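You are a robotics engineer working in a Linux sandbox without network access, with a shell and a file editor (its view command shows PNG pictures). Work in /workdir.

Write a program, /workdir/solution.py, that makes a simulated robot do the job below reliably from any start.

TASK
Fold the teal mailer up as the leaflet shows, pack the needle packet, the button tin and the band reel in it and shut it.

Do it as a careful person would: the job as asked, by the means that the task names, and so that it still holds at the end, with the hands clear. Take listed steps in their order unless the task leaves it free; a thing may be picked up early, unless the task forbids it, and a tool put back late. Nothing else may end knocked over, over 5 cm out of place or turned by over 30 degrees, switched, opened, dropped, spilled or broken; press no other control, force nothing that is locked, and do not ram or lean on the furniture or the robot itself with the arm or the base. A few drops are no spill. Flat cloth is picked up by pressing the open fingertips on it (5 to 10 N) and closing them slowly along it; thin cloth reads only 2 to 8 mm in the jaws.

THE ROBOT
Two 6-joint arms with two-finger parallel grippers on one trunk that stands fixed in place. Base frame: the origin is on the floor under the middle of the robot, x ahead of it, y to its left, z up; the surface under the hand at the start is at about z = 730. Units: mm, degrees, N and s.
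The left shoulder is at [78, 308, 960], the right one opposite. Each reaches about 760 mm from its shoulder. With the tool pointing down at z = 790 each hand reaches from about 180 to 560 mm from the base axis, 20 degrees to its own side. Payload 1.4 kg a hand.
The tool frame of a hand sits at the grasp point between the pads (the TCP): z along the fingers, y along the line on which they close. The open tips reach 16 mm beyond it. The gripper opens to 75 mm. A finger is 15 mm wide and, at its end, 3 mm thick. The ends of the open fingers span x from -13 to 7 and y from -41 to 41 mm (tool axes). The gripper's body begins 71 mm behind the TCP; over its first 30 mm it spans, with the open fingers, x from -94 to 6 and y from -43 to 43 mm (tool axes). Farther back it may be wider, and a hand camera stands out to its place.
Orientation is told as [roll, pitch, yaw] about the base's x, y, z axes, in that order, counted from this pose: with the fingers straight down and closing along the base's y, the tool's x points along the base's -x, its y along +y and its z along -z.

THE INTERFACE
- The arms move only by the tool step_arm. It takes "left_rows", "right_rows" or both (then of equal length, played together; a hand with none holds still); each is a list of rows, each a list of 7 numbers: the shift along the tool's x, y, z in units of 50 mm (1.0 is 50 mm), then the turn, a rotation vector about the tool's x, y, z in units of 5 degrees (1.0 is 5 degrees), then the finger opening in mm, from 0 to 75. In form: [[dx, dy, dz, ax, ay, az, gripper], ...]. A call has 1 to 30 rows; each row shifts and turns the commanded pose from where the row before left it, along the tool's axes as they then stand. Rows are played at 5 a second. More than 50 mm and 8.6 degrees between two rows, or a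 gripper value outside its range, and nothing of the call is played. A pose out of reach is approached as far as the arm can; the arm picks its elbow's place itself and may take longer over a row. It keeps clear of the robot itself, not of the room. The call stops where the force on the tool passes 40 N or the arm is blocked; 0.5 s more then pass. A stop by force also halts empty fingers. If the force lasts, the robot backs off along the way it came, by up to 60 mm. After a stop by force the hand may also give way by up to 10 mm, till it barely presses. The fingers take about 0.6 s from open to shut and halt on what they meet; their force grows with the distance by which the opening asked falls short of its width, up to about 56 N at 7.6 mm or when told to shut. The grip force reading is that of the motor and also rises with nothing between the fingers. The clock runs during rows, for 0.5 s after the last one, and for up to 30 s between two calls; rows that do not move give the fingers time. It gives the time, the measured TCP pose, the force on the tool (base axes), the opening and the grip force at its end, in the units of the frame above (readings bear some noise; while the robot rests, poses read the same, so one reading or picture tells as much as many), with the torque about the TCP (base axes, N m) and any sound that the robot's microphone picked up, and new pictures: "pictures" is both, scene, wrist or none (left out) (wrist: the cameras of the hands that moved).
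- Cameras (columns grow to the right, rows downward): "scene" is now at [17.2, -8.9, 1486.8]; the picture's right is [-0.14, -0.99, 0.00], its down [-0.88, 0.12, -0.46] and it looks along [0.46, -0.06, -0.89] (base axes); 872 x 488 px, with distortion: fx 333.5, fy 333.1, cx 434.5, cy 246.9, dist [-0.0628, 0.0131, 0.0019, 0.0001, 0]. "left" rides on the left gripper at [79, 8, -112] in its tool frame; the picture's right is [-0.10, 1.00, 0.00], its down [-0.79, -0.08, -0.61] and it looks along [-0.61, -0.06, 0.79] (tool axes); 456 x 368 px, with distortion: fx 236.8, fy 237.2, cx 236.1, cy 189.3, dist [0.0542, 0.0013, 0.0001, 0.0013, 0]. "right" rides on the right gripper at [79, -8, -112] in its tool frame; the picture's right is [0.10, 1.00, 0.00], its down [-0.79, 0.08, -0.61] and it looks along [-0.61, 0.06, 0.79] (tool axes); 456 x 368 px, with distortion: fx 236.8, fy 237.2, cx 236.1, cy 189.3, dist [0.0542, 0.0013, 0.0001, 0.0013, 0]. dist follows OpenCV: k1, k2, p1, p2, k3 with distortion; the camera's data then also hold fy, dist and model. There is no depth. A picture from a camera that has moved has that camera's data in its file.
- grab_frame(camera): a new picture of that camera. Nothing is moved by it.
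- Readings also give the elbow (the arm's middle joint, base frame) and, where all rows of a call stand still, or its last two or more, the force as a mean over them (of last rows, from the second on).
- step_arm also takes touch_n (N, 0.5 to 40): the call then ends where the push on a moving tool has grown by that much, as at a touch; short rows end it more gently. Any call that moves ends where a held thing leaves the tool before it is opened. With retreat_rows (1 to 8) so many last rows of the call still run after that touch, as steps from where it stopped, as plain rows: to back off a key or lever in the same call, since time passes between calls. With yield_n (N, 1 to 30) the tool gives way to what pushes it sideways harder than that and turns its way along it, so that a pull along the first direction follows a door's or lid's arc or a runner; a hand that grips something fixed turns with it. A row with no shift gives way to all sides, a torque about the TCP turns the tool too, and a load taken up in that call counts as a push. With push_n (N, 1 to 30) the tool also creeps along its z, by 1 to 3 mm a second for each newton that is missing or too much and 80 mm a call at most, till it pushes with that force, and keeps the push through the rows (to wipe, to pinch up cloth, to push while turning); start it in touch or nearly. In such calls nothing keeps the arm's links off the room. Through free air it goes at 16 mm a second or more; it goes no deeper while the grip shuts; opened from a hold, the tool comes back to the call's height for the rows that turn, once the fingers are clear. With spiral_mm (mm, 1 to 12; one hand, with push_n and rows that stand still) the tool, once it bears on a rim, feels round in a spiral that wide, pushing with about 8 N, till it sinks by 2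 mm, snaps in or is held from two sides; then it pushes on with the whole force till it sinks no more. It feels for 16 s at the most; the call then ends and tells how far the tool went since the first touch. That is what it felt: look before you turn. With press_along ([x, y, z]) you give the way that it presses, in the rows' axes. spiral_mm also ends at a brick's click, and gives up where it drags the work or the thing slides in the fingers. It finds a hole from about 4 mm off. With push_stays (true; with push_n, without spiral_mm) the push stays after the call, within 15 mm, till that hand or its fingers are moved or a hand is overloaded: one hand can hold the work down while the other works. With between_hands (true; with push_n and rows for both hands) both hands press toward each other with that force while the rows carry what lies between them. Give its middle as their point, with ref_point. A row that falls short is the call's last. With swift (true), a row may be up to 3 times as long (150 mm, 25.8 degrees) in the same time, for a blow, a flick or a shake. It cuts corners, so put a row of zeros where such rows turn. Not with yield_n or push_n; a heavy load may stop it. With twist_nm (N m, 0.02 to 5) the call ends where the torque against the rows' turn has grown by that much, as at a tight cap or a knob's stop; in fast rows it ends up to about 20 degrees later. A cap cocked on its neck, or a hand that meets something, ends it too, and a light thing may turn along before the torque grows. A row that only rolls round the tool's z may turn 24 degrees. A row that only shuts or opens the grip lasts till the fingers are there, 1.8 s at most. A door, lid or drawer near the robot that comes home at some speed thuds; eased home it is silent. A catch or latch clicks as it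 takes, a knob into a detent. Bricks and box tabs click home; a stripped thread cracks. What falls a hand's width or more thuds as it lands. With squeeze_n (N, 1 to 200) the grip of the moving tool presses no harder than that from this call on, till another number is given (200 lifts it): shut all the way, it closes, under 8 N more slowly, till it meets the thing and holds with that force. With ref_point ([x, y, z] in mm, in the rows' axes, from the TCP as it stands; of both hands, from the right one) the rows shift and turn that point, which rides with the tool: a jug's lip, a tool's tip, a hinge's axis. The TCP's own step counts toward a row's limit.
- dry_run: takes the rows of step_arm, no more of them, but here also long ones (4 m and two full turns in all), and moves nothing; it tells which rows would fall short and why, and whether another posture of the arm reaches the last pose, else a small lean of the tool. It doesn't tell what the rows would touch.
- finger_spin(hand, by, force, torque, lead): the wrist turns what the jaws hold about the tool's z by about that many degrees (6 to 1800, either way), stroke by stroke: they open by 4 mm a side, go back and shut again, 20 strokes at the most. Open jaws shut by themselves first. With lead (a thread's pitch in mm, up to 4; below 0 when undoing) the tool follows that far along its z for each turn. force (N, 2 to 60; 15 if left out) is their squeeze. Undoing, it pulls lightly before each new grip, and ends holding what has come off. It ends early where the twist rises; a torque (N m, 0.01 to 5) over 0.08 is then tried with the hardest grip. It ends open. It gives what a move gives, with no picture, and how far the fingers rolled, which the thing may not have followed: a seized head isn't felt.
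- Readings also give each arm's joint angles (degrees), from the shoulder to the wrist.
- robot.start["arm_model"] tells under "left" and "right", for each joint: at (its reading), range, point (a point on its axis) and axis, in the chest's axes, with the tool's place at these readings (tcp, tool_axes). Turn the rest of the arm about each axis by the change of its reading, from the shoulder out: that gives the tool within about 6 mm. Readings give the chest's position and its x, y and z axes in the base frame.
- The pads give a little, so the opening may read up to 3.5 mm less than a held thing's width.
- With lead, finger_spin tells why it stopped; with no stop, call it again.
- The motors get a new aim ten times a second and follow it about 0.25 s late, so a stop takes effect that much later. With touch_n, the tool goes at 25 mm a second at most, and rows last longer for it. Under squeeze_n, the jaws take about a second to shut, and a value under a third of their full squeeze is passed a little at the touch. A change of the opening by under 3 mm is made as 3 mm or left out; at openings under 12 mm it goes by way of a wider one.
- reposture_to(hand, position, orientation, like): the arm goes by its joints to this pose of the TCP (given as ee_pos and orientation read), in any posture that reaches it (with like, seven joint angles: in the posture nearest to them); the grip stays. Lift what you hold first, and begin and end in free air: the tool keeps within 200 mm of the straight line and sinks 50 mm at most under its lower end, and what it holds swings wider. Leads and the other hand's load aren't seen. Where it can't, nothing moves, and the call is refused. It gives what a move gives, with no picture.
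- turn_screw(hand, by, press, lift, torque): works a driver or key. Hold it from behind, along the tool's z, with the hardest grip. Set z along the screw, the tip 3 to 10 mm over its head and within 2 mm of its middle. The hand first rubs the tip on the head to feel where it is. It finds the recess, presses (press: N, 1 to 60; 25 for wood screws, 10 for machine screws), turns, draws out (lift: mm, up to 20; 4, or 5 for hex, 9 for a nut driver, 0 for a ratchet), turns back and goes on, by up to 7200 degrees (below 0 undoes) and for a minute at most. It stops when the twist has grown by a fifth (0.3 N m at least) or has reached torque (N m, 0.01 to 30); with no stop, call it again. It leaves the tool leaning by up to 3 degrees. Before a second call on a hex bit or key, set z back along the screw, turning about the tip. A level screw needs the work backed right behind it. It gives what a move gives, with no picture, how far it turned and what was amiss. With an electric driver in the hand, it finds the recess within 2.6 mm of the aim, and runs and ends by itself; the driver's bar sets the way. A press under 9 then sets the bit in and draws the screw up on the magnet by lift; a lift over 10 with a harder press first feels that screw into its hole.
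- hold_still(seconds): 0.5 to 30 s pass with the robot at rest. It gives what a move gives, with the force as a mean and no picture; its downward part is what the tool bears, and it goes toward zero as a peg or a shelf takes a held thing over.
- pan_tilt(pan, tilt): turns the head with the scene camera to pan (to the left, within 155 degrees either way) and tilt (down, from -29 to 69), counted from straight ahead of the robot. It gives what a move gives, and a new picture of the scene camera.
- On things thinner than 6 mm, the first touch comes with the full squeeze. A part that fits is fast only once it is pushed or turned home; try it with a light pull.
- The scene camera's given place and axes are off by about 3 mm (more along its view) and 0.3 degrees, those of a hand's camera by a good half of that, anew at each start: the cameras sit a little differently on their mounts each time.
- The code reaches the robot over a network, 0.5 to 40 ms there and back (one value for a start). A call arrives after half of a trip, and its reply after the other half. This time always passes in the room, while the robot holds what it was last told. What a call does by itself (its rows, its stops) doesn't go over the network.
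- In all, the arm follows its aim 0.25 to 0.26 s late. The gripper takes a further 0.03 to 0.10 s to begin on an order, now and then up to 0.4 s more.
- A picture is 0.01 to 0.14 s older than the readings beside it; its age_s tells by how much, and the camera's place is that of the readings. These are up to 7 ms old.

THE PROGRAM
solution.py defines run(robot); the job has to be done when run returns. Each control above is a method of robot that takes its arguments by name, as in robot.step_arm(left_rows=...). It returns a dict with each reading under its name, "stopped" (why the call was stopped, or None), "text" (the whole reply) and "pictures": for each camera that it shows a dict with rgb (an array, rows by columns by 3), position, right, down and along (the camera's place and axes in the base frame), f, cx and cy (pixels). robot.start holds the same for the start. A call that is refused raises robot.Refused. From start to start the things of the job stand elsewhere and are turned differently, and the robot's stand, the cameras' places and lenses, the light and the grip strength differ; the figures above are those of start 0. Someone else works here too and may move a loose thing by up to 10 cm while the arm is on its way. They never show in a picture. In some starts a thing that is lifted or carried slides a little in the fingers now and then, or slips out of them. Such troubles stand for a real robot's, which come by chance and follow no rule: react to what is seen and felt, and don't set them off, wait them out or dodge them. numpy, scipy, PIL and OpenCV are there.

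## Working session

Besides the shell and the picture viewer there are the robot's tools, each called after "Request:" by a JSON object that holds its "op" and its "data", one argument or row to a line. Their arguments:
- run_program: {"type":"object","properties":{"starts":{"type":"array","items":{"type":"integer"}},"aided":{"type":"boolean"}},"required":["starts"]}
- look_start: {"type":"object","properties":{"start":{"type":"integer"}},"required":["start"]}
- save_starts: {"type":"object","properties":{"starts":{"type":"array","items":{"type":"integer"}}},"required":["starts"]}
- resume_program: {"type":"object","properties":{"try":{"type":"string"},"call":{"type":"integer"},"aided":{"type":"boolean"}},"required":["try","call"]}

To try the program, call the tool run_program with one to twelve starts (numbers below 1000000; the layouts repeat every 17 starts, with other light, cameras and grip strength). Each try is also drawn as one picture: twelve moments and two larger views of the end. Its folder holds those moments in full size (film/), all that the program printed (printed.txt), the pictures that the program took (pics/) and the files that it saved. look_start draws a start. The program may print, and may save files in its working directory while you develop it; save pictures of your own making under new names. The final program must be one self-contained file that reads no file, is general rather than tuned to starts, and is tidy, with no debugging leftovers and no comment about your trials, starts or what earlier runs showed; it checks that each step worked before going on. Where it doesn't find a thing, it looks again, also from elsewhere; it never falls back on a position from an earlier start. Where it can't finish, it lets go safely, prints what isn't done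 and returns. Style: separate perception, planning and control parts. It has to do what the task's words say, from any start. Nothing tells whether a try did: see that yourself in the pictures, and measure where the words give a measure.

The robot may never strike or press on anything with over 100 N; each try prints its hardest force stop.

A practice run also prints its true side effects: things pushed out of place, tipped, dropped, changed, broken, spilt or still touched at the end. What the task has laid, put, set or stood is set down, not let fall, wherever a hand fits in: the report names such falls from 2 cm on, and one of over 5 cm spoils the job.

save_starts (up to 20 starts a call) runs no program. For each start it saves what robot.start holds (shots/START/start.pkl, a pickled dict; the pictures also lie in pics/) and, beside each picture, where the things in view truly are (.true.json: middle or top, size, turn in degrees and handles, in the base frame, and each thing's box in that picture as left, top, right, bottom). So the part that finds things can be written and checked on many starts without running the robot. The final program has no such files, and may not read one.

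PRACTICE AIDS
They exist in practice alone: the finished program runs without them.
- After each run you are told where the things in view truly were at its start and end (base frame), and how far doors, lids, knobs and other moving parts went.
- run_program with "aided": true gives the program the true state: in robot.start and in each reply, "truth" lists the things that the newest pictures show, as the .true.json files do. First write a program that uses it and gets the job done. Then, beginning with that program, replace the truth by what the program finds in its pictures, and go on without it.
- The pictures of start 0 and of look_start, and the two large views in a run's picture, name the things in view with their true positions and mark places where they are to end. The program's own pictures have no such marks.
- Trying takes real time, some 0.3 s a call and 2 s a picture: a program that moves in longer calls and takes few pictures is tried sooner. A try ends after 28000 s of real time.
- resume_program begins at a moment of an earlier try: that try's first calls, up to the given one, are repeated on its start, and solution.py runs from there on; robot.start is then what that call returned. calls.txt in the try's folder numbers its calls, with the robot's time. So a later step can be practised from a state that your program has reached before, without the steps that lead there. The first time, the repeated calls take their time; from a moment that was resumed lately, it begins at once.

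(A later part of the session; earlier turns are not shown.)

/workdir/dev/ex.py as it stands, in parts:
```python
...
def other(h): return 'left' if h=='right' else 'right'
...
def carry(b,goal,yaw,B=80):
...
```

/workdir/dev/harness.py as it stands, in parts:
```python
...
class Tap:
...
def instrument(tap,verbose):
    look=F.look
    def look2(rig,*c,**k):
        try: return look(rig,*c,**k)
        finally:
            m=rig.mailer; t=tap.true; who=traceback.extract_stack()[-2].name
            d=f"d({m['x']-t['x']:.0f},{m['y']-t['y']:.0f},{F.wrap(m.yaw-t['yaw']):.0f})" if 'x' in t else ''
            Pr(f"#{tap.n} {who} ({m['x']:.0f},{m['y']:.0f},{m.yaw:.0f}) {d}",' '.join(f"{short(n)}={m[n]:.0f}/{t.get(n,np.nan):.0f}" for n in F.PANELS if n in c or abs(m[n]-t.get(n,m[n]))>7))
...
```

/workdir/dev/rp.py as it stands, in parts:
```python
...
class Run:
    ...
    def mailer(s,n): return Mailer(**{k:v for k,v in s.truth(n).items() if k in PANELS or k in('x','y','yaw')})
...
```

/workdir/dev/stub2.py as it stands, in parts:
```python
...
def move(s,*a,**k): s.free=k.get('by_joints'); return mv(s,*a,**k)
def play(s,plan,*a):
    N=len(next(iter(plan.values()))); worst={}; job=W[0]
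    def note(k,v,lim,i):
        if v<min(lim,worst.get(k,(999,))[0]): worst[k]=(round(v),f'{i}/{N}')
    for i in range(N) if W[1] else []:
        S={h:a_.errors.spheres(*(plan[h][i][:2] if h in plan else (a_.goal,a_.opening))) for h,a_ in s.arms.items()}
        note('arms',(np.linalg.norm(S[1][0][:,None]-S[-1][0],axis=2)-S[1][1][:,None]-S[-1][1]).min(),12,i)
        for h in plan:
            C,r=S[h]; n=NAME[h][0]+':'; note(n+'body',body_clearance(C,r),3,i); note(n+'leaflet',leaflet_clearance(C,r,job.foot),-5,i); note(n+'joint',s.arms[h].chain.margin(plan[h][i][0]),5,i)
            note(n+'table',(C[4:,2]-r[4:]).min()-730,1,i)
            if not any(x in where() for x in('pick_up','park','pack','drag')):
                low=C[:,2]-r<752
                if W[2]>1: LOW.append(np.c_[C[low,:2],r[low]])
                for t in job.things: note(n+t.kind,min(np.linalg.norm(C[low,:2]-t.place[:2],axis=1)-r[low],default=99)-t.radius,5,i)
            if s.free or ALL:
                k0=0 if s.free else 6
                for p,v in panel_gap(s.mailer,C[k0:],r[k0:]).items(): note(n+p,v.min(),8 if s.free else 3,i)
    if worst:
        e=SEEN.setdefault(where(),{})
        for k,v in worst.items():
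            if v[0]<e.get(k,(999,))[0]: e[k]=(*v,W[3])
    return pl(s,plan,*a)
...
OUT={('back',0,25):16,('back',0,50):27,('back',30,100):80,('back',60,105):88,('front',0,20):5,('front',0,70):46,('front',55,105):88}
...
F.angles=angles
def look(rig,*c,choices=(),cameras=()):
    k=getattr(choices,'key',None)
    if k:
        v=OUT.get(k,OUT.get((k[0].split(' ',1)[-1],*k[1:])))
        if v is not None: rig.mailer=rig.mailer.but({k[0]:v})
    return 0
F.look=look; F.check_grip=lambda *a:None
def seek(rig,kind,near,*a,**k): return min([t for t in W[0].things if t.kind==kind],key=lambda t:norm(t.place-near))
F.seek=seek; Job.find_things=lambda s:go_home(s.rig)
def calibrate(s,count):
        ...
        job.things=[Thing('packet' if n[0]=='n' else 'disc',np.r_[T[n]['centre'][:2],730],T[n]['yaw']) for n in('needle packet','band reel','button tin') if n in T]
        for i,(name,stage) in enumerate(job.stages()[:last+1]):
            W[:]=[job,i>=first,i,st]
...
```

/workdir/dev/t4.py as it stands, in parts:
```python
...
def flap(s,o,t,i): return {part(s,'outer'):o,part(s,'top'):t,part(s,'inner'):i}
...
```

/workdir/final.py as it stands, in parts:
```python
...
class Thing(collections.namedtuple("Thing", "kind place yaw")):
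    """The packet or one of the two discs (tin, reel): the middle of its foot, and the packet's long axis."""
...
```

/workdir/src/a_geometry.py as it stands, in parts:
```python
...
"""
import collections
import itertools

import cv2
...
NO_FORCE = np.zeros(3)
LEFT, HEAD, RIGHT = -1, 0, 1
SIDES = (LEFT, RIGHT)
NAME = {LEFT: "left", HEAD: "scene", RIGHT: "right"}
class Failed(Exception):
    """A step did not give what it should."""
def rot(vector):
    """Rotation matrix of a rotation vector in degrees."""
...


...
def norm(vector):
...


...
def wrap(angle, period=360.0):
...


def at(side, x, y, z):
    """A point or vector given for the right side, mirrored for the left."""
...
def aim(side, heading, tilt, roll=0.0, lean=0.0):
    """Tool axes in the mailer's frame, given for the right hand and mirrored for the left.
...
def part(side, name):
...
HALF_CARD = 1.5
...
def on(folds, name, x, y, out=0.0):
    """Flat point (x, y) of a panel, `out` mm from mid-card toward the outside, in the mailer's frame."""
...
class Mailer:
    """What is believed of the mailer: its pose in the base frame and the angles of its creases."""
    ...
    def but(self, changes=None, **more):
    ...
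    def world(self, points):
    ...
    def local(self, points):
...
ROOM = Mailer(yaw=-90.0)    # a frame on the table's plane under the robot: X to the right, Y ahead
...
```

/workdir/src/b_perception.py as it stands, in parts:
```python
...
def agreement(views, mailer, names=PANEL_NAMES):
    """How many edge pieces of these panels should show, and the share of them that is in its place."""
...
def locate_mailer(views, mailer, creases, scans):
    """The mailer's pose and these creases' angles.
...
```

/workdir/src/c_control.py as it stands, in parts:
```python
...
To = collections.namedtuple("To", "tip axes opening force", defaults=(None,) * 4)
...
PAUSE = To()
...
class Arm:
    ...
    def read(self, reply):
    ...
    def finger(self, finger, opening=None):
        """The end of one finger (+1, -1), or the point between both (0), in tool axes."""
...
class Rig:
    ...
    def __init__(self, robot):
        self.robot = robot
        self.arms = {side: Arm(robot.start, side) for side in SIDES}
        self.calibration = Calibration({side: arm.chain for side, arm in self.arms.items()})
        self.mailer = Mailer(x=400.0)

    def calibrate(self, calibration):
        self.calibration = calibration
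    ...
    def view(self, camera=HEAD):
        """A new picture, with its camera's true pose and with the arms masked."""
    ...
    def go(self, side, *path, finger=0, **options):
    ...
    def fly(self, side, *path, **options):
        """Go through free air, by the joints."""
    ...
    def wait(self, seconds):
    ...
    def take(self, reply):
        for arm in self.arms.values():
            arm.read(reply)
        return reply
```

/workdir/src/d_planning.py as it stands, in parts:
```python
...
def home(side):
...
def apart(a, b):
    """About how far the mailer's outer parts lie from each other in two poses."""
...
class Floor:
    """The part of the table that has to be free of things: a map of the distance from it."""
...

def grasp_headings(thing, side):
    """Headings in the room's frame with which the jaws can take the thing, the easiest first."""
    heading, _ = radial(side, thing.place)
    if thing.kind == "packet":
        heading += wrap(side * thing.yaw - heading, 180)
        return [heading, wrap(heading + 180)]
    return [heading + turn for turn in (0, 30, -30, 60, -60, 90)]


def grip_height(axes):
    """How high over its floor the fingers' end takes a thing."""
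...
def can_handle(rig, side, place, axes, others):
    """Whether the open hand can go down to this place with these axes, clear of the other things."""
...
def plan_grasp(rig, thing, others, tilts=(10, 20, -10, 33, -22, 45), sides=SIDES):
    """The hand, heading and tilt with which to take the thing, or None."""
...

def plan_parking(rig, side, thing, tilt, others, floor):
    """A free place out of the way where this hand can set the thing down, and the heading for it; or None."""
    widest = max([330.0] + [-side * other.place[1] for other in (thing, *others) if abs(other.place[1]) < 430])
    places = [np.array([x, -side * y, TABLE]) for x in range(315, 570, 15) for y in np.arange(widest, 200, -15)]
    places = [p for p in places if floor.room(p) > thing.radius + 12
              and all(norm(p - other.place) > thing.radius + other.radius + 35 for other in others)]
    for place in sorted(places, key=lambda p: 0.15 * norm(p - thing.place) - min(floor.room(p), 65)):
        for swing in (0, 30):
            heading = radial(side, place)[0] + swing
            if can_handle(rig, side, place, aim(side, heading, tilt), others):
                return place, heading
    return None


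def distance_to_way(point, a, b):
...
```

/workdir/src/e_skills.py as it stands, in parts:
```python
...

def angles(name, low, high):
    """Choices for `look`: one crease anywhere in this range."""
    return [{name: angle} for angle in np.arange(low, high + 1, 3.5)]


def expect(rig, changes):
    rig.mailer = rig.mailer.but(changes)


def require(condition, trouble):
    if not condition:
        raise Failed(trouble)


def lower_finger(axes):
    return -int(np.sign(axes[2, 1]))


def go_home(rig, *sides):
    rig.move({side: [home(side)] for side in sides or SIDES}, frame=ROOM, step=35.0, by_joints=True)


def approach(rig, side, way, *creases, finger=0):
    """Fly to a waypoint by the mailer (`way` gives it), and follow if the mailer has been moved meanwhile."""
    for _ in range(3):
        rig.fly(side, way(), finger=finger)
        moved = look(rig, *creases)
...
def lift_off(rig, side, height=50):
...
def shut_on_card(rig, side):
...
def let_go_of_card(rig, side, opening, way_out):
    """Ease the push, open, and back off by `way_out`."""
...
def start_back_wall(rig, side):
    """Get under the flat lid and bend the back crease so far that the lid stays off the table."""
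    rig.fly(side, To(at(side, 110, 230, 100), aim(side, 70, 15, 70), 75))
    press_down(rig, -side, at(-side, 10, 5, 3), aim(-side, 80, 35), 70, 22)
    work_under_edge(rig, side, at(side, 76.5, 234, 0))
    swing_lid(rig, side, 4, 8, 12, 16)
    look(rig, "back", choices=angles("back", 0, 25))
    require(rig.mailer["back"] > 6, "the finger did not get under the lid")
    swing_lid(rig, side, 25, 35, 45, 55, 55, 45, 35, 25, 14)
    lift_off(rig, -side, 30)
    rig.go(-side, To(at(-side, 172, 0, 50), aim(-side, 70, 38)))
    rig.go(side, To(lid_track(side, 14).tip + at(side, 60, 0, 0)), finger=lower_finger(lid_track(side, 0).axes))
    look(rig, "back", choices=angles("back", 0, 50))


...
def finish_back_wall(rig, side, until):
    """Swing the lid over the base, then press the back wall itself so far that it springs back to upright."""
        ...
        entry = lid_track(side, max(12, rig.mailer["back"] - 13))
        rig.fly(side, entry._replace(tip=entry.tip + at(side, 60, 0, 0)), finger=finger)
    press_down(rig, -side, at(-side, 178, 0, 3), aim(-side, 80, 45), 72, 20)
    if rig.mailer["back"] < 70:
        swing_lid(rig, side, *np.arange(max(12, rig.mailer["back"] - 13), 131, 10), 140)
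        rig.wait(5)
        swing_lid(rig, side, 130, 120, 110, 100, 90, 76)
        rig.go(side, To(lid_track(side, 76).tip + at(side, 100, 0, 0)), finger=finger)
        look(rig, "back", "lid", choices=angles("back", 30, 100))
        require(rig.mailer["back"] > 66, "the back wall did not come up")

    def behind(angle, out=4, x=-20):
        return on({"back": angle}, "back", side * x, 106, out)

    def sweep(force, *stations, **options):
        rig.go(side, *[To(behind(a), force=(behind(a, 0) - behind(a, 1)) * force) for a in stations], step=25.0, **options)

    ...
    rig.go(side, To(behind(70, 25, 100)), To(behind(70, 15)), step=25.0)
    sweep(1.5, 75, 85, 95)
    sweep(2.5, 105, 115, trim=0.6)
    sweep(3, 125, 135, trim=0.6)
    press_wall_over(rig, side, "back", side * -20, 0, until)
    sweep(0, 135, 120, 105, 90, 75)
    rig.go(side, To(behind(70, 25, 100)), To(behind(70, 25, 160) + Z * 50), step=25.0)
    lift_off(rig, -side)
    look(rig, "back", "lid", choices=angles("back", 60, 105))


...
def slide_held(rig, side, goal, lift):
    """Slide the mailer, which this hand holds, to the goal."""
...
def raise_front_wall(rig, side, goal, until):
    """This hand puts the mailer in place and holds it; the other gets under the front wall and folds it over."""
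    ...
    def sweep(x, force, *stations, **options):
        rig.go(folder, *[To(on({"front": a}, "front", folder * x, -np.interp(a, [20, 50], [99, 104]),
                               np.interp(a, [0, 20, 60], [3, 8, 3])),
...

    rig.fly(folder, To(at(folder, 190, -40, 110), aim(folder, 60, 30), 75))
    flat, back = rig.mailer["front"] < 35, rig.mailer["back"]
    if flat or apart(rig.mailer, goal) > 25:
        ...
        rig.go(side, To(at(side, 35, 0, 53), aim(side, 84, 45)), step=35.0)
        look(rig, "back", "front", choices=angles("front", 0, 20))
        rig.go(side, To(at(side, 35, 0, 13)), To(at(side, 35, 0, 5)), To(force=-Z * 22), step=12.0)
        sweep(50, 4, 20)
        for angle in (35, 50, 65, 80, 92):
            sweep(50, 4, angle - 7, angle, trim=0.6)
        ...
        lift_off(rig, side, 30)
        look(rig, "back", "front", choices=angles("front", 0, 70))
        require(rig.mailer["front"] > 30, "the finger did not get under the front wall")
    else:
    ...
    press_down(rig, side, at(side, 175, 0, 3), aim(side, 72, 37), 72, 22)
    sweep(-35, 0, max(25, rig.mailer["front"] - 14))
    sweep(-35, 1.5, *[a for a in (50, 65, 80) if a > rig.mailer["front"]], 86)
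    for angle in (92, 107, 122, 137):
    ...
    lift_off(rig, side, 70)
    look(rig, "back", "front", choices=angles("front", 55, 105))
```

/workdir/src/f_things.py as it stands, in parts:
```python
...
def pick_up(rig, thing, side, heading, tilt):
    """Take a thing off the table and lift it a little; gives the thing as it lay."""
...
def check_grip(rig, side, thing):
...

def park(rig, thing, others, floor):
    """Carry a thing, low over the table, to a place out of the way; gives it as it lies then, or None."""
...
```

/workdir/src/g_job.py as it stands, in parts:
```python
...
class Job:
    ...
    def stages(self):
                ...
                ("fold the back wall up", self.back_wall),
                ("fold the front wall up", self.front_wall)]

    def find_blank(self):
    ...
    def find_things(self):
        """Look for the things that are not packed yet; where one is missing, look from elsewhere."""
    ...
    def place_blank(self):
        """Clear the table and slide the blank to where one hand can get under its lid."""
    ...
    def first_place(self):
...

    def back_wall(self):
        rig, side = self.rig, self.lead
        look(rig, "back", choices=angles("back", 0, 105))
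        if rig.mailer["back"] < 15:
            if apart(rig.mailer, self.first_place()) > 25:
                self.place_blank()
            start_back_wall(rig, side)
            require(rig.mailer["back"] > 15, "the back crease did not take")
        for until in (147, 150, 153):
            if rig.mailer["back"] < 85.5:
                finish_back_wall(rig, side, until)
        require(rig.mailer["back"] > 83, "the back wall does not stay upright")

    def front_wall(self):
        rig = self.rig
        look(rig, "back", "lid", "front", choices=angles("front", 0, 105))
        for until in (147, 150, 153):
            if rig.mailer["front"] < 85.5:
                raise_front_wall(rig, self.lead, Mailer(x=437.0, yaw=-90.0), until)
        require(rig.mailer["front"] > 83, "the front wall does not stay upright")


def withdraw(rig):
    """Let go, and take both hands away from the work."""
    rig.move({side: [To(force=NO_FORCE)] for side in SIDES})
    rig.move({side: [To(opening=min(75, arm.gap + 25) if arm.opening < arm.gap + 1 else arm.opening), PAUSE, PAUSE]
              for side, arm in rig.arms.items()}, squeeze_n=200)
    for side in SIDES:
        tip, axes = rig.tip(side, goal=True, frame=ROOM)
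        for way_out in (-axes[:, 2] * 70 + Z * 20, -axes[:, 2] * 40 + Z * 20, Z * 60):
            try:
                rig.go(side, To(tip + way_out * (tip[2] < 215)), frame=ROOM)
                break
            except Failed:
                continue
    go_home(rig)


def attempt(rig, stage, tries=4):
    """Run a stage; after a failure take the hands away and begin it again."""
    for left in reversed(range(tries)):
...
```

```bash
cd /workdir && python3 - <<'E'
p='src/e_skills.py'; s=open(p).read()
old=s[s.index('def look(rig'):s.index('def expect')]
new='''def look(rig, *creases, cameras=(HEAD,)):
    """Find the mailer anew; gives how far it lay from where it was believed.

    The creases that are given by name are fitted too, and those given by a scan are sought through it.
    """
    views = [rig.view(camera) for camera in cameras]
    before = rig.mailer
    seen = locate_mailer(views, before, [crease for crease in creases if isinstance(crease, str)],
                         [crease for crease in creases if not isinstance(crease, str)])
    count, share = agreement(views, seen)
    if count < 25 or share < 0.35:
        raise Failed("the mailer is not seen well enough")
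    rig.mailer = seen
    return apart(before, seen)


'''
s=s.replace(old,new)
s=s.replace('look(rig, "back", choices=angles("back", 0, 25))','look(rig, angles("back", 0, 25))')
s=s.replace('look(rig, "back", choices=angles("back", 0, 50))','look(rig, angles("back", 0, 50))')
s=s.replace('look(rig, "back", "lid", choices=angles("back", 30, 100))','look(rig, "lid", angles("back", 0, 100))')
s=s.replace('look(rig, "back", "lid", choices=angles("back", 60, 105))','look(rig, "lid", wall_angles("back"))')
s=s.replace('''        look(rig, "back", "front", choices=angles("front", 0, 20))
        rig.go(side, To(at(side, 35, 0, 13)), To(at(side, 35, 0, 5)), To(force=-Z * 22), step=12.0)
''','''        rig.go(side, To(at(side, 35, 0, 13)), To(at(side, 35, 0, 5)), To(force=-Z * 22), step=12.0)
        look(rig, "back", angles("front", 0, 20))
''')
s=s.replace('look(rig, "back", "front", choices=angles("front", 0, 70))','look(rig, "back", angles("front", 0, 70))')
s=s.replace('require(rig.mailer["front"] > 30, "the finger did not get under the front wall")','require(rig.mailer["front"] > 20, "the finger did not get under the front wall")')
s=s.replace('look(rig, "back", "front", choices=angles("front", 55, 105))','look(rig, "back", wall_angles("front"))')
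s=s.replace('''    sweep(-35, 0, max(25, rig.mailer["front"] - 14))
    sweep(-35, 1.5, *[a for a in (50, 65, 80) if a > rig.mailer["front"]], 86)''','''    sweep(-35, 0, rig.mailer["front"] - 14)
    sweep(-35, 1.5, *[a for a in (35, 50, 65, 80) if a > rig.mailer["front"]], 86)''')
s=s.replace('rig.mailer["front"] < 35, rig.mailer["back"]','rig.mailer["front"] < 25, rig.mailer["back"]')
s+='''

WORK_POSE = Mailer(x=412.0, yaw=-90.0)


def stand_by(rig, *sides):
    """Hands beside the mailer, out of the head camera's way and with their own cameras on it."""
    rig.move({side: [To(at(side, 250, -25, 135), aim(side, 75, 42), 75, NO_FORCE)] for side in sides or SIDES},
             step=35.0, by_joints=True)


def inspect(rig, *creases):
    stand_by(rig)
    look(rig, *creases, cameras=(HEAD, LEFT, RIGHT))


def hold_front_wall(rig, side):
    """Pinch the front wall, slide the mailer to its working place and press it down there."""
    spot, axes = at(side, 35, -55, 26), aim(side, 90, 32)
    approach(rig, side, lambda: To(spot + at(side, 35, -3, 70), axes, 40))
    rig.go(side, To(spot - Y * 2), step=15.0)
    shut_on_card(rig, side)
    if apart(rig.mailer, WORK_POSE) > 12:
        slide_held(rig, side, WORK_POSE, 2)
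    rig.go(side, To(spot, axes, force=-Z * 8))
    expect(rig, {"front": 90})
    look(rig, "back")
    return at(side, 35, -3, 70)


def hold_lid(rig, side, back, x=48, y=192, tilt=60):
    """Pinch the upright lid through its wing, set the back wall to this angle and press the mailer down."""
    def way(angle):
        return To(on({"back": angle}, "back", side * x, y), rot(X * (angle - 90)) @ aim(side, 90, tilt))

    def before():
        tip, axes = way(rig.mailer["back"] + 0.5 * rig.mailer["lid"])[:2]
        return To(tip - axes[:, 2] * (163 - x), axes, 75)

    approach(rig, side, before, "back")
    rig.go(side, way(rig.mailer["back"] + 0.5 * rig.mailer["lid"]))
    shut_on_card(rig, side)
    rig.go(side, way(back), To(force=-Z * 8), step=10.0)
    expect(rig, {"back": back + 1, "lid": 0})
    look(rig, "back")
    return -way(back).axes[:, 2] * (163 - x)


EAR_AIMS = {"front": [(45, 45, 120), (45, 40, 120), (75, 30, 150), (105, 35, 180)],
            "back": [(105, 45, 120), (85, 45, 120), (75, 48, 120), (72, 52, 120)]}


def fold_ear(rig, side, wall, until):
    """Push an ear so far into the box that it springs back to stand along the side."""
    name, end = part(side, wall + " ear"), 1 if wall == "back" else -1

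    def way(angle, force=0.0):
        folds = {**rig.mailer.folds, name: angle}
        tip, inside = (on(folds, name, side * 127, end * np.interp(angle, [60, 143], [86, 77]), out) for out in (5, 4))
        axes = aim(side, *[np.interp(angle, [-10, 45, 90, 143], column) for column in zip(*EAR_AIMS[wall])])
        return To(tip, axes, 0, (inside - tip) * force)

    start = rig.mailer[name] - 15
    entry = way(start)
    rig.fly(side, entry._replace(tip=at(side, 190, entry.tip[1], 80)))
    rig.go(side, To(entry.tip + at(side, 35, 0, 0)), entry)
    for index, angle in enumerate(np.linspace(start, until, 1 + int((until - start) / 21))[1:]):
        rig.go(side, way(angle - 10, 1.5), way(angle, 1.5), trim=0.6 if index else None)
    rig.wait(8)
    level = way(until).tip[2]
    rig.go(side, *[way(angle)._replace(tip=np.r_[way(angle).tip[:2], level]) for angle in (125, 105, 85, 70)],
           To(way(70).tip + at(side, 40, 0, 0)), To(way(70).tip + at(side, 80, -10, 35)))
    expect(rig, {name: 85})


def flap_axes(side, roll):
    return aim(side, 0, np.interp(roll, [0, 30, 90, 150], [10, 12, 28, 35]), 0,
               np.interp(roll, [0, 45, 90, 130, 180, 210], [50, 52, 42, 25, 8, 0]))


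def flap_way(side, roll):
    """The inner finger on a side flap that is rolled up this far; the other finger stays outside the wall."""
    folds = flap_folds(side, *np.clip(roll - np.array([0, 90, 180]), 0, 90))
    x, out = np.interp(roll, [35, 83, 190, 240], [205, 178, 178, 200]), np.interp(roll, [20, 60, 90], [10, 4, 3])
    tip, inside = (on(folds, part(side, "inner"), side * x, -5, out - deeper) for deeper in (0, 1))
    return To(tip, flap_axes(side, roll), np.clip(100 - side * tip[0], 0, 75) * (roll > 100),
              (inside - tip) * np.interp(roll, [30, 85, 110, 180, 190, 240], [0.5, 1.5, 5, 6, 7, 3]))


def get_under_flap(rig, side):
    """The holding hand tips the mailer so that this hand's fingers can go under the flat side flap."""
    tip, axes = rig.tip(-side, goal=True)
    pivot = at(-side, 93, 0, 0)

    def tipped(share):
        turn = rot(Y * -side * 12 * share)
        return To(pivot + turn @ (tip - pivot) + Z * 12 * share, turn @ axes, force=NO_FORCE)

    rig.fly(side, To(at(side, 235, -5, 80), flap_axes(side, 0), 0))
    rig.go(side, To(at(side, 255, -5, 45)))
    rig.go(-side, *map(tipped, (0, 0.25, 0.5, 0.75, 1)))
    rig.go(side, To(at(side, 245, -5, 20)), To(at(side, 203, -5, 16)))
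    rig.move({-side: [tipped(0.66), tipped(0.33), tipped(0), To(force=-Z * 10)],
              side: [To(at(side, 202, -5, 26)), To(at(side, 200, -5, 36)), To(flap_way(side, 25).tip)]})


def catch_flap(rig, side):
    """Straddle a side flap that was rolled and has sprung back, and stand its outer wall up."""
    name = part(side, "outer")

    def way(angle, force):
        tip, inside = (on({name: angle}, name, side * 133, -5, out) for out in (3, 2))
        return To(tip, aim(side, 0, np.interp(angle, [45, 90], [12, 28]), 0, np.interp(angle, [45, 90], [55, 35])),
                  75, (inside - tip) * force)

    entry = way(max(25, rig.mailer[name] - 15), 0)
    rig.fly(side, entry._replace(tip=entry.tip + at(side, 60, 0, 20)), finger=-side)
    rig.go(side, To(entry.tip + at(side, 30, 0, 0)), entry, way(60, 2), way(75, 3), way(90, 4),
           To(axes=flap_axes(side, 230), opening=50), finger=-side)


def roll_flap(rig, side):
    """Raise a side flap, roll it over the ears and latch it."""
    outer, top = rig.mailer[part(side, "outer")], rig.mailer[part(side, "top")]
    stretches = [(83, 90), (105, 120, 135), (150, 165, 180), (190, 200), (210, 220), (230, 240)]
    if top > 30:
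        catch_flap(rig, side)
        stretches = stretches[-1:]
    else:
        if outer < 25:
            get_under_flap(rig, side)
        else:
            entry = flap_way(side, outer - 12)
            rig.fly(side, To(entry.tip + at(side, 70, 0, 0), entry.axes, 0))
            rig.go(side, entry)
        rig.go(side, *[flap_way(side, roll) for roll in (45, 55, 65, 75)], finger=side)
    for stretch in stretches:
        rig.go(side, *[flap_way(side, roll) for roll in stretch], finger=side, trim=0.5)
    latch_flap(rig, side)


def latch_flap(rig, side):
    """Squeeze the double wall and push it down till its tabs click into the base."""
    def way(opening, height, force=0):
        return To(at(side, 94.5 - opening / 2, -5, height), flap_axes(side, 270), opening, -Z * force)

    clicks = rig.clicks
    rig.go(side, way(36, 16, 3), way(36, 15), step=8.0)
    closing = [way(opening, 15 + 0.8 * (36 - opening)) for opening in range(33, 11, -3)]
    for _ in range(4):
        rig.go(side, *closing, way(9, 38), PAUSE, PAUSE, PAUSE)
        rig.go(side, way(9, 22, 8), PAUSE, step=4.0)
        rig.go(side, way(9, rig.tip(side)[0][2]))
        if rig.clicks > clicks:
            expect(rig, flap_folds(side, *LATCHED))
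            break
        closing = [way(15, 20), way(15, 30)]
    rig.go(side, To(opening=36), PAUSE, To(at(side, 89.5, -35, 95)))


def tuck_grip(rig, side, angle):
    folds = {**rig.mailer.folds, "tuck": angle}
    return To(on(folds, "tuck", side * 50, 248), rot(X * (angle + rig.mailer["lid"])) @ aim(side, 90, 68))


def hold_tuck(rig, side, force):
    """Pinch the side edge of the tuck flap and press down."""
    def before():
        tip, axes = tuck_grip(rig, side, rig.mailer["tuck"])[:2]
        return To(tip - axes[:, 2] * 70, axes, 50)

    approach(rig, side, before, "lid", "tuck")
    rig.go(side, tuck_grip(rig, side, rig.mailer["tuck"]))
    shut_on_card(rig, side)
    rig.go(side, To(force=-Z * force))
    return -rig.tip(side, goal=True)[1][:, 2] * 75


def fold_tuck(rig, side, until):
    """Turn the tuck flap over in a pinch as far as the wrist goes, then press it on with the upper finger."""
    def way(angle, force):
        tip, inside = (on({**rig.mailer.folds, "tuck": angle}, "tuck", side * 52, 262, out) for out in (3, 2))
        return To(tip, opening=40, force=(inside - tip) * force)

    hold_tuck(rig, side, 0)
    rig.go(side, *[tuck_grip(rig, side, angle) for angle in np.linspace(rig.mailer["tuck"], 66, 5)[1:]])
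    upper = -lower_finger(tuck_grip(rig, side, 66).axes)
    rig.go(side, way(68, 3), PAUSE, PAUSE, finger=upper)
    for angle in (82, 96, until):
        rig.go(side, way(angle - 7, 4), way(angle, 4), finger=upper, trim=0.6)
    rig.wait(8)
    tip, axes = way(45, 0).tip, rig.tip(side, goal=True)[1]
    rig.go(side, way(85, 0), way(65, 0), way(45, 0), To(tip - axes[:, 2] * 80), finger=upper)
    expect(rig, {"tuck": 62})


WING_AIMS = [(95, 57, 120), (78, 57, 120), (62, 58, 120), (60, 60, 120), (60, 63, 120)]


def fold_wing(rig, side, until):
    """Push a wing of the lid so far in that it springs back to square, with the force that it proves to take."""
    name = part(side, "wing")

    def way(angle, force=0.0):
        tip, inside = (on({**rig.mailer.folds, name: angle}, name, side * 121, 166, out) for out in (5, 4))
        axes = aim(side, *[np.interp(angle, [-10, 45, 90, 125, 155], column) for column in zip(*WING_AIMS)])
        return To(tip, rot(X * rig.mailer["lid"]) @ axes, 0, (inside - tip) * force)

    angle, force = rig.mailer[name] - 5, 2.0
    entry = way(angle - 15)
    rig.fly(side, entry._replace(tip=entry.tip + at(side, 55, 0, 10)))
    rig.go(side, entry)
    arc = {a: way(a).tip for a in np.arange(-40, 180, 0.5)}
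    for _ in range(16):
        ahead = min(angle + 22, until)
        rig.go(side, way((angle + ahead) / 2, force), way(ahead, force))
        tip = rig.tip(side)[0]
        angle = min(arc, key=lambda a: norm(arc[a] - tip))
        force = np.clip(rig.push(side) @ way(angle, 1).force, 0, 8)
        if angle > until - 2:
            break
    rig.wait(8)
    rig.go(side, *map(way, (130, 110, 90, 70)), To(way(70).tip + at(side, 60, 0, 10)))
    expect(rig, {name: 90})


def shut_lid(rig, side):
    """Straddle the lid's front corner, squeeze the tuck flap in, lower it behind the front wall and press the lid home.

    The other hand backs the box meanwhile.
    """
    def axes(turn, tilt=30):
        return rot(X * turn) @ aim(side, 90, tilt)

    def corner(lid, tuck, reach):
        folds = {**rig.mailer.folds, "lid": lid, "tuck": tuck}
        return on(folds, "tuck", -side * 15, 221.5 + reach, 1.5), on(folds, "lid", -side * 15, 221.5 - reach, 1.5)

    def on_tuck(lid, tuck, reach, turn, force):
        return To(corner(lid, tuck, reach)[0], axes(turn, np.interp(lid, [0, 50], [42, 30])), 75, force)

    def astride(lid, tuck, reach, force):
        near, far = corner(lid, tuck, reach)
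        _, y, z = far - near
        return on_tuck(lid, tuck, reach, np.degrees(np.arctan2(z, y)), force)._replace(opening=min(75, norm(far - near)))

    def on_lid(lid, reach, turn, opening, force):
        return To(corner(lid, 90, reach)[1], axes(turn), opening, force)

    rear = int(np.sign(axes(0)[1, 1]))
    lid, tuck = rig.mailer["lid"], rig.mailer["tuck"]
    first = on_tuck(lid, tuck, np.interp(lid, [10, 40], [16, 30]), -8, NO_FORCE)
    approach(rig, side, lambda: first._replace(tip=first.tip + at(side, 40, 0, 55)), finger=-rear)
    rig.go(side, To(first.tip + Z * 25), To(first.tip + Z * 3), finger=-rear)
    if lid < 30:
        rig.go(side, *[on_tuck(*way) for way in ((10, 68, 16, -8, (0, -1, -3)), (22, 68, 18, -10, (0, -0.7, -3)),
                                                 (34, 70, 24, -14, (0, 0, -3))) if way[0] > lid], finger=-rear)
    rig.fly(-side, To(at(-side, 150, 30, 90), aim(-side, 90, 50, 70), 0), To(at(-side, 125, 72, 55), aim(-side, 108, 48, 100)))
    rig.go(-side, To(at(-side, 25, 72, 42)), To(at(-side, 25, 59, 48)))
    for lid, tuck, reach in ((42, 72, 38), (46, 85, 42), (48, 100, 43), (50, 115, 43), (57, 115, 42), (64, 113, 41)):
        push = np.interp(tuck, [70, 115], [0.3, 3.3])
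        rig.move({side: [astride(lid, tuck, reach, (0, push, -2.8)), PAUSE], -side: [To(force=-Y * 0.6 * push)]},
                 {side: -rear}, trim=0.6)
    rig.go(-side, To(at(-side, 25, 75, 45), force=NO_FORCE), To(at(-side, 135, 80, 55)))
    rig.go(side, on_lid(60, 52, 33, 47, -Z * 2), on_lid(68, 50, 36, 47, -Z * 2), finger=rear, trim=0.6)
    rig.go(side, on_lid(70, 48, 12, 47, -Z * 3), finger=rear, trim=0)
    rig.go(side, on_lid(76, 45, 0, 60, -Z * 4), on_lid(82, 40, -8, 60, -Z * 5), on_lid(90, 35, -12, 60, -Z * 10), PAUSE, finger=rear)
    rig.wait(8)
    lift_off(rig, side, 60)
    rig.go(-side, To(at(-side, 170, 60, 90)))
    expect(rig, {"lid": 90, "tuck": 88})
'''
open(p,'w').write(s)

p='src/b_perception.py'; s=open(p).read()
s+='''

def angles(name, low, high):
    """A scan of one crease."""
    return [{name: angle} for angle in np.arange(low, high + 1, 3.5)]


def wall_angles(wall):
    """A scan of the front or back wall; folding it right over bends both its ears outward."""
    return [{wall: angle, part(LEFT, wall + " ear"): ear, part(RIGHT, wall + " ear"): ear}
            for angle in np.arange(0, 106, 3.5) for ear in ((0, -15, -30) if angle > 70 else (0,))]


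def flap_folds(side, outer, top, inner):
    return {part(side, "outer"): outer, part(side, "top"): top, part(side, "inner"): inner}


LATCHED = (90, 81, 98)


def flap_angles(side):
    """A scan of a side flap: flat, raised, rolled and sprung back, or latched."""
    states = [(outer, 0, 0) for outer in range(0, 66, 4)]
    states += itertools.product((42, 50, 58, 66, 78, 90), (15, 35, 55, 75), (10, 40, 62, 80))
    return [flap_folds(side, *state) for state in states + [LATCHED]]
'''
open(p,'w').write(s)

p='src/c_control.py'; s=open(p).read()
s=s.replace('''        self.mailer = Mailer(x=400.0)
''','''        self.mailer = Mailer(x=400.0)
        self.clicks = 0
''')
s=s.replace('''            arm.read(reply)
        return reply''','''            arm.read(reply)
        self.clicks += "click" in str(reply.get("heard", ""))
        return reply''')
open(p,'w').write(s)

p='src/f_things.py'; s=open(p).read()
s=s[:s.index('def park(')]+'''def carry(rig, side, thing, place, headings, tilt, others):
    """Carry the thing, upright and low over the table, to a place; the hand turns between two headings."""
    start, spot = ROOM.local(thing.place), ROOM.local(place)
    height = 36 if any(distance_to_way(other.place, thing.place, place) < 110 for other in others) else 22
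    rig.go(side, To(start + Z * height), frame=ROOM)
    rig.fly(side, *[To(start + (spot - start) * u + Z * height, aim(side, np.interp(u, [0, 1], headings), tilt))
                    for u in np.linspace(0, 1, 7)[1:]], frame=ROOM)
    check_grip(rig, side, thing)


def set_down(rig, side):
    """Lower what the hand holds onto the table under it, and let go."""
    tip, axes = rig.tip(side, goal=True, frame=ROOM)
    spot = tip * [1, 1, 0]
    rig.go(side, To(spot + Z * 20), To(spot + Z * 12), To(spot + Z * (grip_height(axes) - 1)), PAUSE, frame=ROOM, step=12.0)
    rig.go(side, To(opening=75), PAUSE, PAUSE, To(spot + Z * 40), To(spot + Z * 110), frame=ROOM, squeeze_n=200)


def park(rig, thing, others, floor):
    """Take a thing to a place out of the way; gives it as it lies then, or None."""
    grasp = plan_grasp(rig, thing, others)
    parking = grasp and plan_parking(rig, grasp[0], thing, grasp[2], others, floor)
    if not parking:
        return None
    (side, heading, tilt), (place, new_heading) = grasp, parking
    carry(rig, side, pick_up(rig, thing, side, heading, tilt), place, (heading, new_heading), tilt, others)
    set_down(rig, side)
    return Thing(thing.kind, place, side * new_heading)


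FLOOR = 2 * HALF_CARD


def pack(rig, thing, others, plan):
    """Set a thing into its place in the row on the box's floor."""
    side, heading, tilt, slot = plan
    final = 0 if thing.kind == "packet" else 90
    axes, gate = aim(side, final, tilt), at(side, 170, -15, 0)
    seen = pick_up(rig, thing, side, heading, tilt)
    carry(rig, side, seen, rig.mailer.world(gate), (heading, final + side * wrap(rig.mailer.yaw + 90)), tilt, others)
    if look(rig) > 45:
        set_down(rig, side)
        raise Failed("the mailer has been moved")
    level = Z * (FLOOR + grip_height(axes) - 1)
    entry, end = at(slot, 51, 0, 0) + level, at(slot, 45, 2, 0) + level
    above = entry + Z * 80 - Y * 14 * (thing.kind == "packet")
    rig.go(side, To(gate + Z * above[2], axes), To(above), PAUSE)
    check_grip(rig, side, thing)
    rig.go(side, To(above + (entry - above) * 0.4), PAUSE, trim=0.8)
    check_grip(rig, side, thing)
    rig.go(side, To(entry + Z * 4), To(end + Z * 3), PAUSE, step=10.0, trim=0)
    rig.go(side, To(end), PAUSE, step=4.0)
    rig.go(side, To(opening=thing.width + 7), PAUSE, PAUSE, To(end + Z * 18), To(above), To(gate + Z * 125),
           squeeze_n=200, step=15.0)
'''
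open(p,'w').write(s)

p='src/d_planning.py'; s=open(p).read()
s=s.replace('''            if can_handle(rig, side, place, aim(side, heading, tilt), others):
                return place, heading
''','''            if all(can_handle(rig, side, place, aim(side, heading, t), others) for t in (tilt, PACKING_TILT[thing.kind])):
                return place, heading
''')
s=s.replace('''def plan_parking(''','''PACKING_TILT = {"packet": 31, "disc": 10}


def plan_packing(rig, thing, others, free_slots):
    """The hand, heading and tilt with which the thing can go into the box, and its slot there; or None.

    The packet lies across the middle (slot 0) with a disc on either side of it.
    """
    for side in sorted(SIDES, key=lambda side: side * thing.place[1]):
        if thing.kind == "packet":
            slot, tilts = 0, (PACKING_TILT["packet"],)
        else:
            slot, tilts = (side, (PACKING_TILT["disc"], 18, 0, -10)) if side in free_slots else (-side, (25,))
        grasp = plan_grasp(rig, thing, others, tilts, (side,))
        if grasp:
            return (*grasp, slot)
    return None


def plan_parking(''')
open(p,'w').write(s)

p='src/g_job.py'; s=open(p).read()
s=s.replace('''                ("fold the front wall up", self.front_wall)]
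''','''                ("fold the front wall up", self.front_wall),
                *[(f"fold the {NAME[side]} {wall} ear in", functools.partial(self.ear, side, wall))
                  for wall in ("front", "back") for side in SIDES],
                *[(f"roll the {NAME[side]} side wall over", functools.partial(self.side_wall, side)) for side in SIDES],
                ("pack the needle packet", functools.partial(self.pack, "packet", 1)),
                *[("pack the tin and the reel", functools.partial(self.pack, "disc", count)) for count in (1, 2)],
                ("fold the tuck flap", self.tuck),
                *[(f"fold the {NAME[side]} wing", functools.partial(self.wing, side)) for side in SIDES],
                ("shut the lid", self.shut)]
''')
old=s[s.index('    def back_wall'):s.index('def withdraw')]
new='''    def back_wall(self):
        rig, side = self.rig, self.lead
        look(rig, wall_angles("back"))
        if rig.mailer["back"] < 13:
            if apart(rig.mailer, self.first_place()) > 25:
                self.place_blank()
            start_back_wall(rig, side)
            require(rig.mailer["back"] > 13, "the back crease did not take")
        for until in (148, 151):
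            if rig.mailer["back"] < 83:
                finish_back_wall(rig, side, until)
        require(rig.mailer["back"] > 81, "the back wall does not stay upright")

    def front_wall(self):
        rig = self.rig
        look(rig, "back", "lid", wall_angles("front"))
        for until in (146, 149, 152):
            if rig.mailer["front"] < 85:
                raise_front_wall(rig, self.lead, Mailer(x=437.0, yaw=-90.0), until)
        require(rig.mailer["front"] > 83, "the front wall does not stay upright")

    def put_box_in_place(self):
        rig = self.rig
        if apart(rig.mailer, WORK_POSE) > 30:
            side, front = RIGHT if rig.mailer["y"] < 0 else LEFT, rig.mailer["front"]
            let_go_of_card(rig, side, 36, hold_front_wall(rig, side))
            expect(rig, {"front": front})
            stand_by(rig)

    def fold_till(self, done, creases, hold, fold, strengths, trouble):
        """While one hand holds the mailer, fold with the other, more strongly each time, till it is seen done."""
        rig = self.rig
        inspect(rig, *creases)
        for strength in strengths:
            if done():
                return
            side, grip = hold
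            if grip is not hold_front_wall:
                self.put_box_in_place()
            way_out = grip(rig, side)
            fold(rig, -side, strength)
            let_go_of_card(rig, side, 42, way_out)
            inspect(rig, *creases)
        require(done(), trouble)

    def ear(self, side, wall):
        name = part(side, wall + " ear")
        grip = hold_front_wall if wall == "front" else functools.partial(hold_lid, back=86)
        self.fold_till(lambda: self.rig.mailer[name] > 79, ("back", "front", angles(name, -45, 110)), (-side, grip),
                       lambda rig, side, until: fold_ear(rig, side, wall, until), (143, 149, 155),
                       f"the {name} does not stay in")

    def side_wall(self, side):
        def latched():
            return all(abs(self.rig.mailer[name] - angle) < 15 for name, angle in flap_folds(side, *LATCHED).items())

        self.fold_till(latched, ("back", "front", flap_angles(side)), (-side, functools.partial(hold_lid, back=90)),
                       lambda rig, side, _: roll_flap(rig, side), range(3), f"the {NAME[side]} side wall does not latch")

    def take_stock(self):
        """Find the three things, and tell those in the box from those on the table."""
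        self.packed = []
        self.find_things()
        look(self.rig)
        self.packed = [thing for thing in self.things if (np.abs(self.rig.mailer.local(thing.place)[:2]) < [85, 53]).all()]
        self.things = [thing for thing in self.things if not any(thing is other for other in self.packed)]

    def pack(self, kind, count):
        """Pack things of this kind till so many of them are in the box."""
        rig = self.rig
        for _ in range(3):
            self.take_stock()
            if sum(thing.kind == kind for thing in self.packed) >= count:
                return
            self.put_box_in_place()
            thing = next(thing for thing in self.things if thing.kind == kind)
            others = [other for other in self.things if other is not thing]
            taken = [np.sign(rig.mailer.local(other.place)[0]) for other in self.packed if other.kind == "disc"]
            plan = plan_packing(rig, thing, others, [side for side in SIDES if side not in taken])
            if plan:
                pack(rig, thing, others, plan)
            else:
                require(park(rig, thing, others, Floor(BOX_ZONE)), f"the {kind} is out of reach")
        raise Failed(f"the {kind} is not in the box")

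    def tuck(self):
        self.fold_till(lambda: self.rig.mailer["tuck"] > 48, ("lid", angles("tuck", -10, 100)),
                       (LEFT, functools.partial(hold_lid, back=90, x=60, y=165, tilt=70)), fold_tuck, (108, 116),
                       "the tuck flap does not stay folded")

    def wing(self, side):
        name = part(side, "wing")
        self.fold_till(lambda: self.rig.mailer[name] > 89, ("lid", "tuck", angles(name, -15, 110)),
                       (-side, functools.partial(hold_tuck, force=5)), fold_wing, (155, 161, 166),
                       f"the {name} does not stay square")

    def shut(self):
        rig = self.rig
        scan = [{"lid": lid, "tuck": tuck} for lid in np.arange(-7, 92, 3.5) for tuck in ((62, 75) if lid < 65 else (70, 90))]
        inspect(rig, scan)
        for _ in range(3):
            if rig.mailer["lid"] < 87:
                self.put_box_in_place()
                shut_lid(rig, LEFT)
                inspect(rig, scan)
        require(rig.mailer["lid"] > 85, "the lid does not stay shut")
        go_home(rig)


'''
s=s.replace(old,new)
open(p,'w').write(s)
p='src/a_geometry.py'; s=open(p).read()
s=s.replace('import collections\n','import collections\nimport functools\n'); open(p,'w').write(s)
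p='src/d_planning.py'; s=open(p).read()
s=s.replace('''

def grasp_headings''','''BOX_ZONE = [np.array([(150, -150), (640, -150), (640, 150), (150, 150)])]


def grasp_headings''',1); open(p,'w').write(s)

p='dev/stub2.py'; s=open(p).read()
old=s[s.index('OUT={'):s.index('F.look=look')]
new='''OUT={('back',0,25):16,('back',0,50):27,('back',0,100):80,('front',0,20):5,('front',0,70):46}
class CH(list): key=None
_an=F.angles
def angles(*k):
    c=CH(_an(*k)); c.key=k; return c
F.angles=angles
def look(rig,*c,cameras=()):
    who=traceback.extract_stack()[-2].name; ch={}
    for x in c:
        if getattr(x,'key',None) in OUT: ch[x.key[0]]=OUT[x.key]
    if who=='finish_back_wall' and not ch: ch={'back':86,'left back ear':-15,'right back ear':-15}
    if who=='raise_front_wall' and len(c)>1 and len(c[1][0])>1: ch={'front':89,'left front ear':-25,'right front ear':-25,'back':79}
    rig.mailer=rig.mailer.but(ch)
    return 0
_pack=F.pack
def pack(rig,thing,others,plan):
    _pack(rig,thing,others,plan); j=W[0]; j.all=[t for t in j.all if t is not thing]+[Thing(thing.kind,rig.mailer.world([plan[3]*45,0,0]),0)]
F.pack=pack
_park=F.park
def park(rig,thing,*a):
    new=_park(rig,thing,*a); j=W[0]
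    if new: j.all=[new if t is thing else t for t in j.all]
    return new
F.park=park
'''
s=s.replace(old,new)
s=s.replace("Job.find_things=lambda s:go_home(s.rig)","Job.find_things=lambda s:(go_home(s.rig),setattr(s,'things',list(s.all)))")
s=s.replace("        for i,(name,stage) in enumerate(job.stages()","        job.all=list(job.things)\n        for i,(name,stage) in enumerate(job.stages()")
s=s.replace("('pick_up','park','pack','drag')","('pick_up','park','pack','drag','carry','set_down')")
open(p,'w').write(s)

p='dev/harness.py'; s=open(p).read()
s=s.replace("m=rig.mailer; t=tap.true;","m=rig.mailer; t=tap.true; c=[k for x in c for k in([x] if isinstance(x,str) else x[0])];")
s=s.replace("    def look2(rig,*c,**k):\n        try: return look(rig,*c,**k)","    def look2(rig,*c,**k):\n        try: return look(rig,*c,**k)")
open(p,'w').write(s)
E
python3 dev/build.py && time python3 dev/stub2.py 3 99 14 2
```

```text
14 shut the lid FAILED the right hand cannot reach [ 496. -146.  796.]  shut:2054 shut_lid:1733 go:976 move:32
14 400 835; 2 shut the lid FAILED the right hand cannot reach [ 496. -146.  796.]  shut:2054 shut_lid:1733 go:976 move:32
2 390 820; 
take_by_tuck:1394 approach:1239 r:right wing=4@10/22s14 l:left wing=4@10/22s2
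hold_lid:1509 approach:1239 r:joint=5@14/15s14
<lambda>:2000 fold_ear:1534 l:joint=3@18/19s14 r:joint=2@18/19s14
pack:1816 carry:1782 r:right wing=-7@13/18s14
fold_till:1991 fold_tuck:1659 r:joint=5@1/2s2
real	0m21.710s
user	0m21.435s
sys	0m0.153s
```

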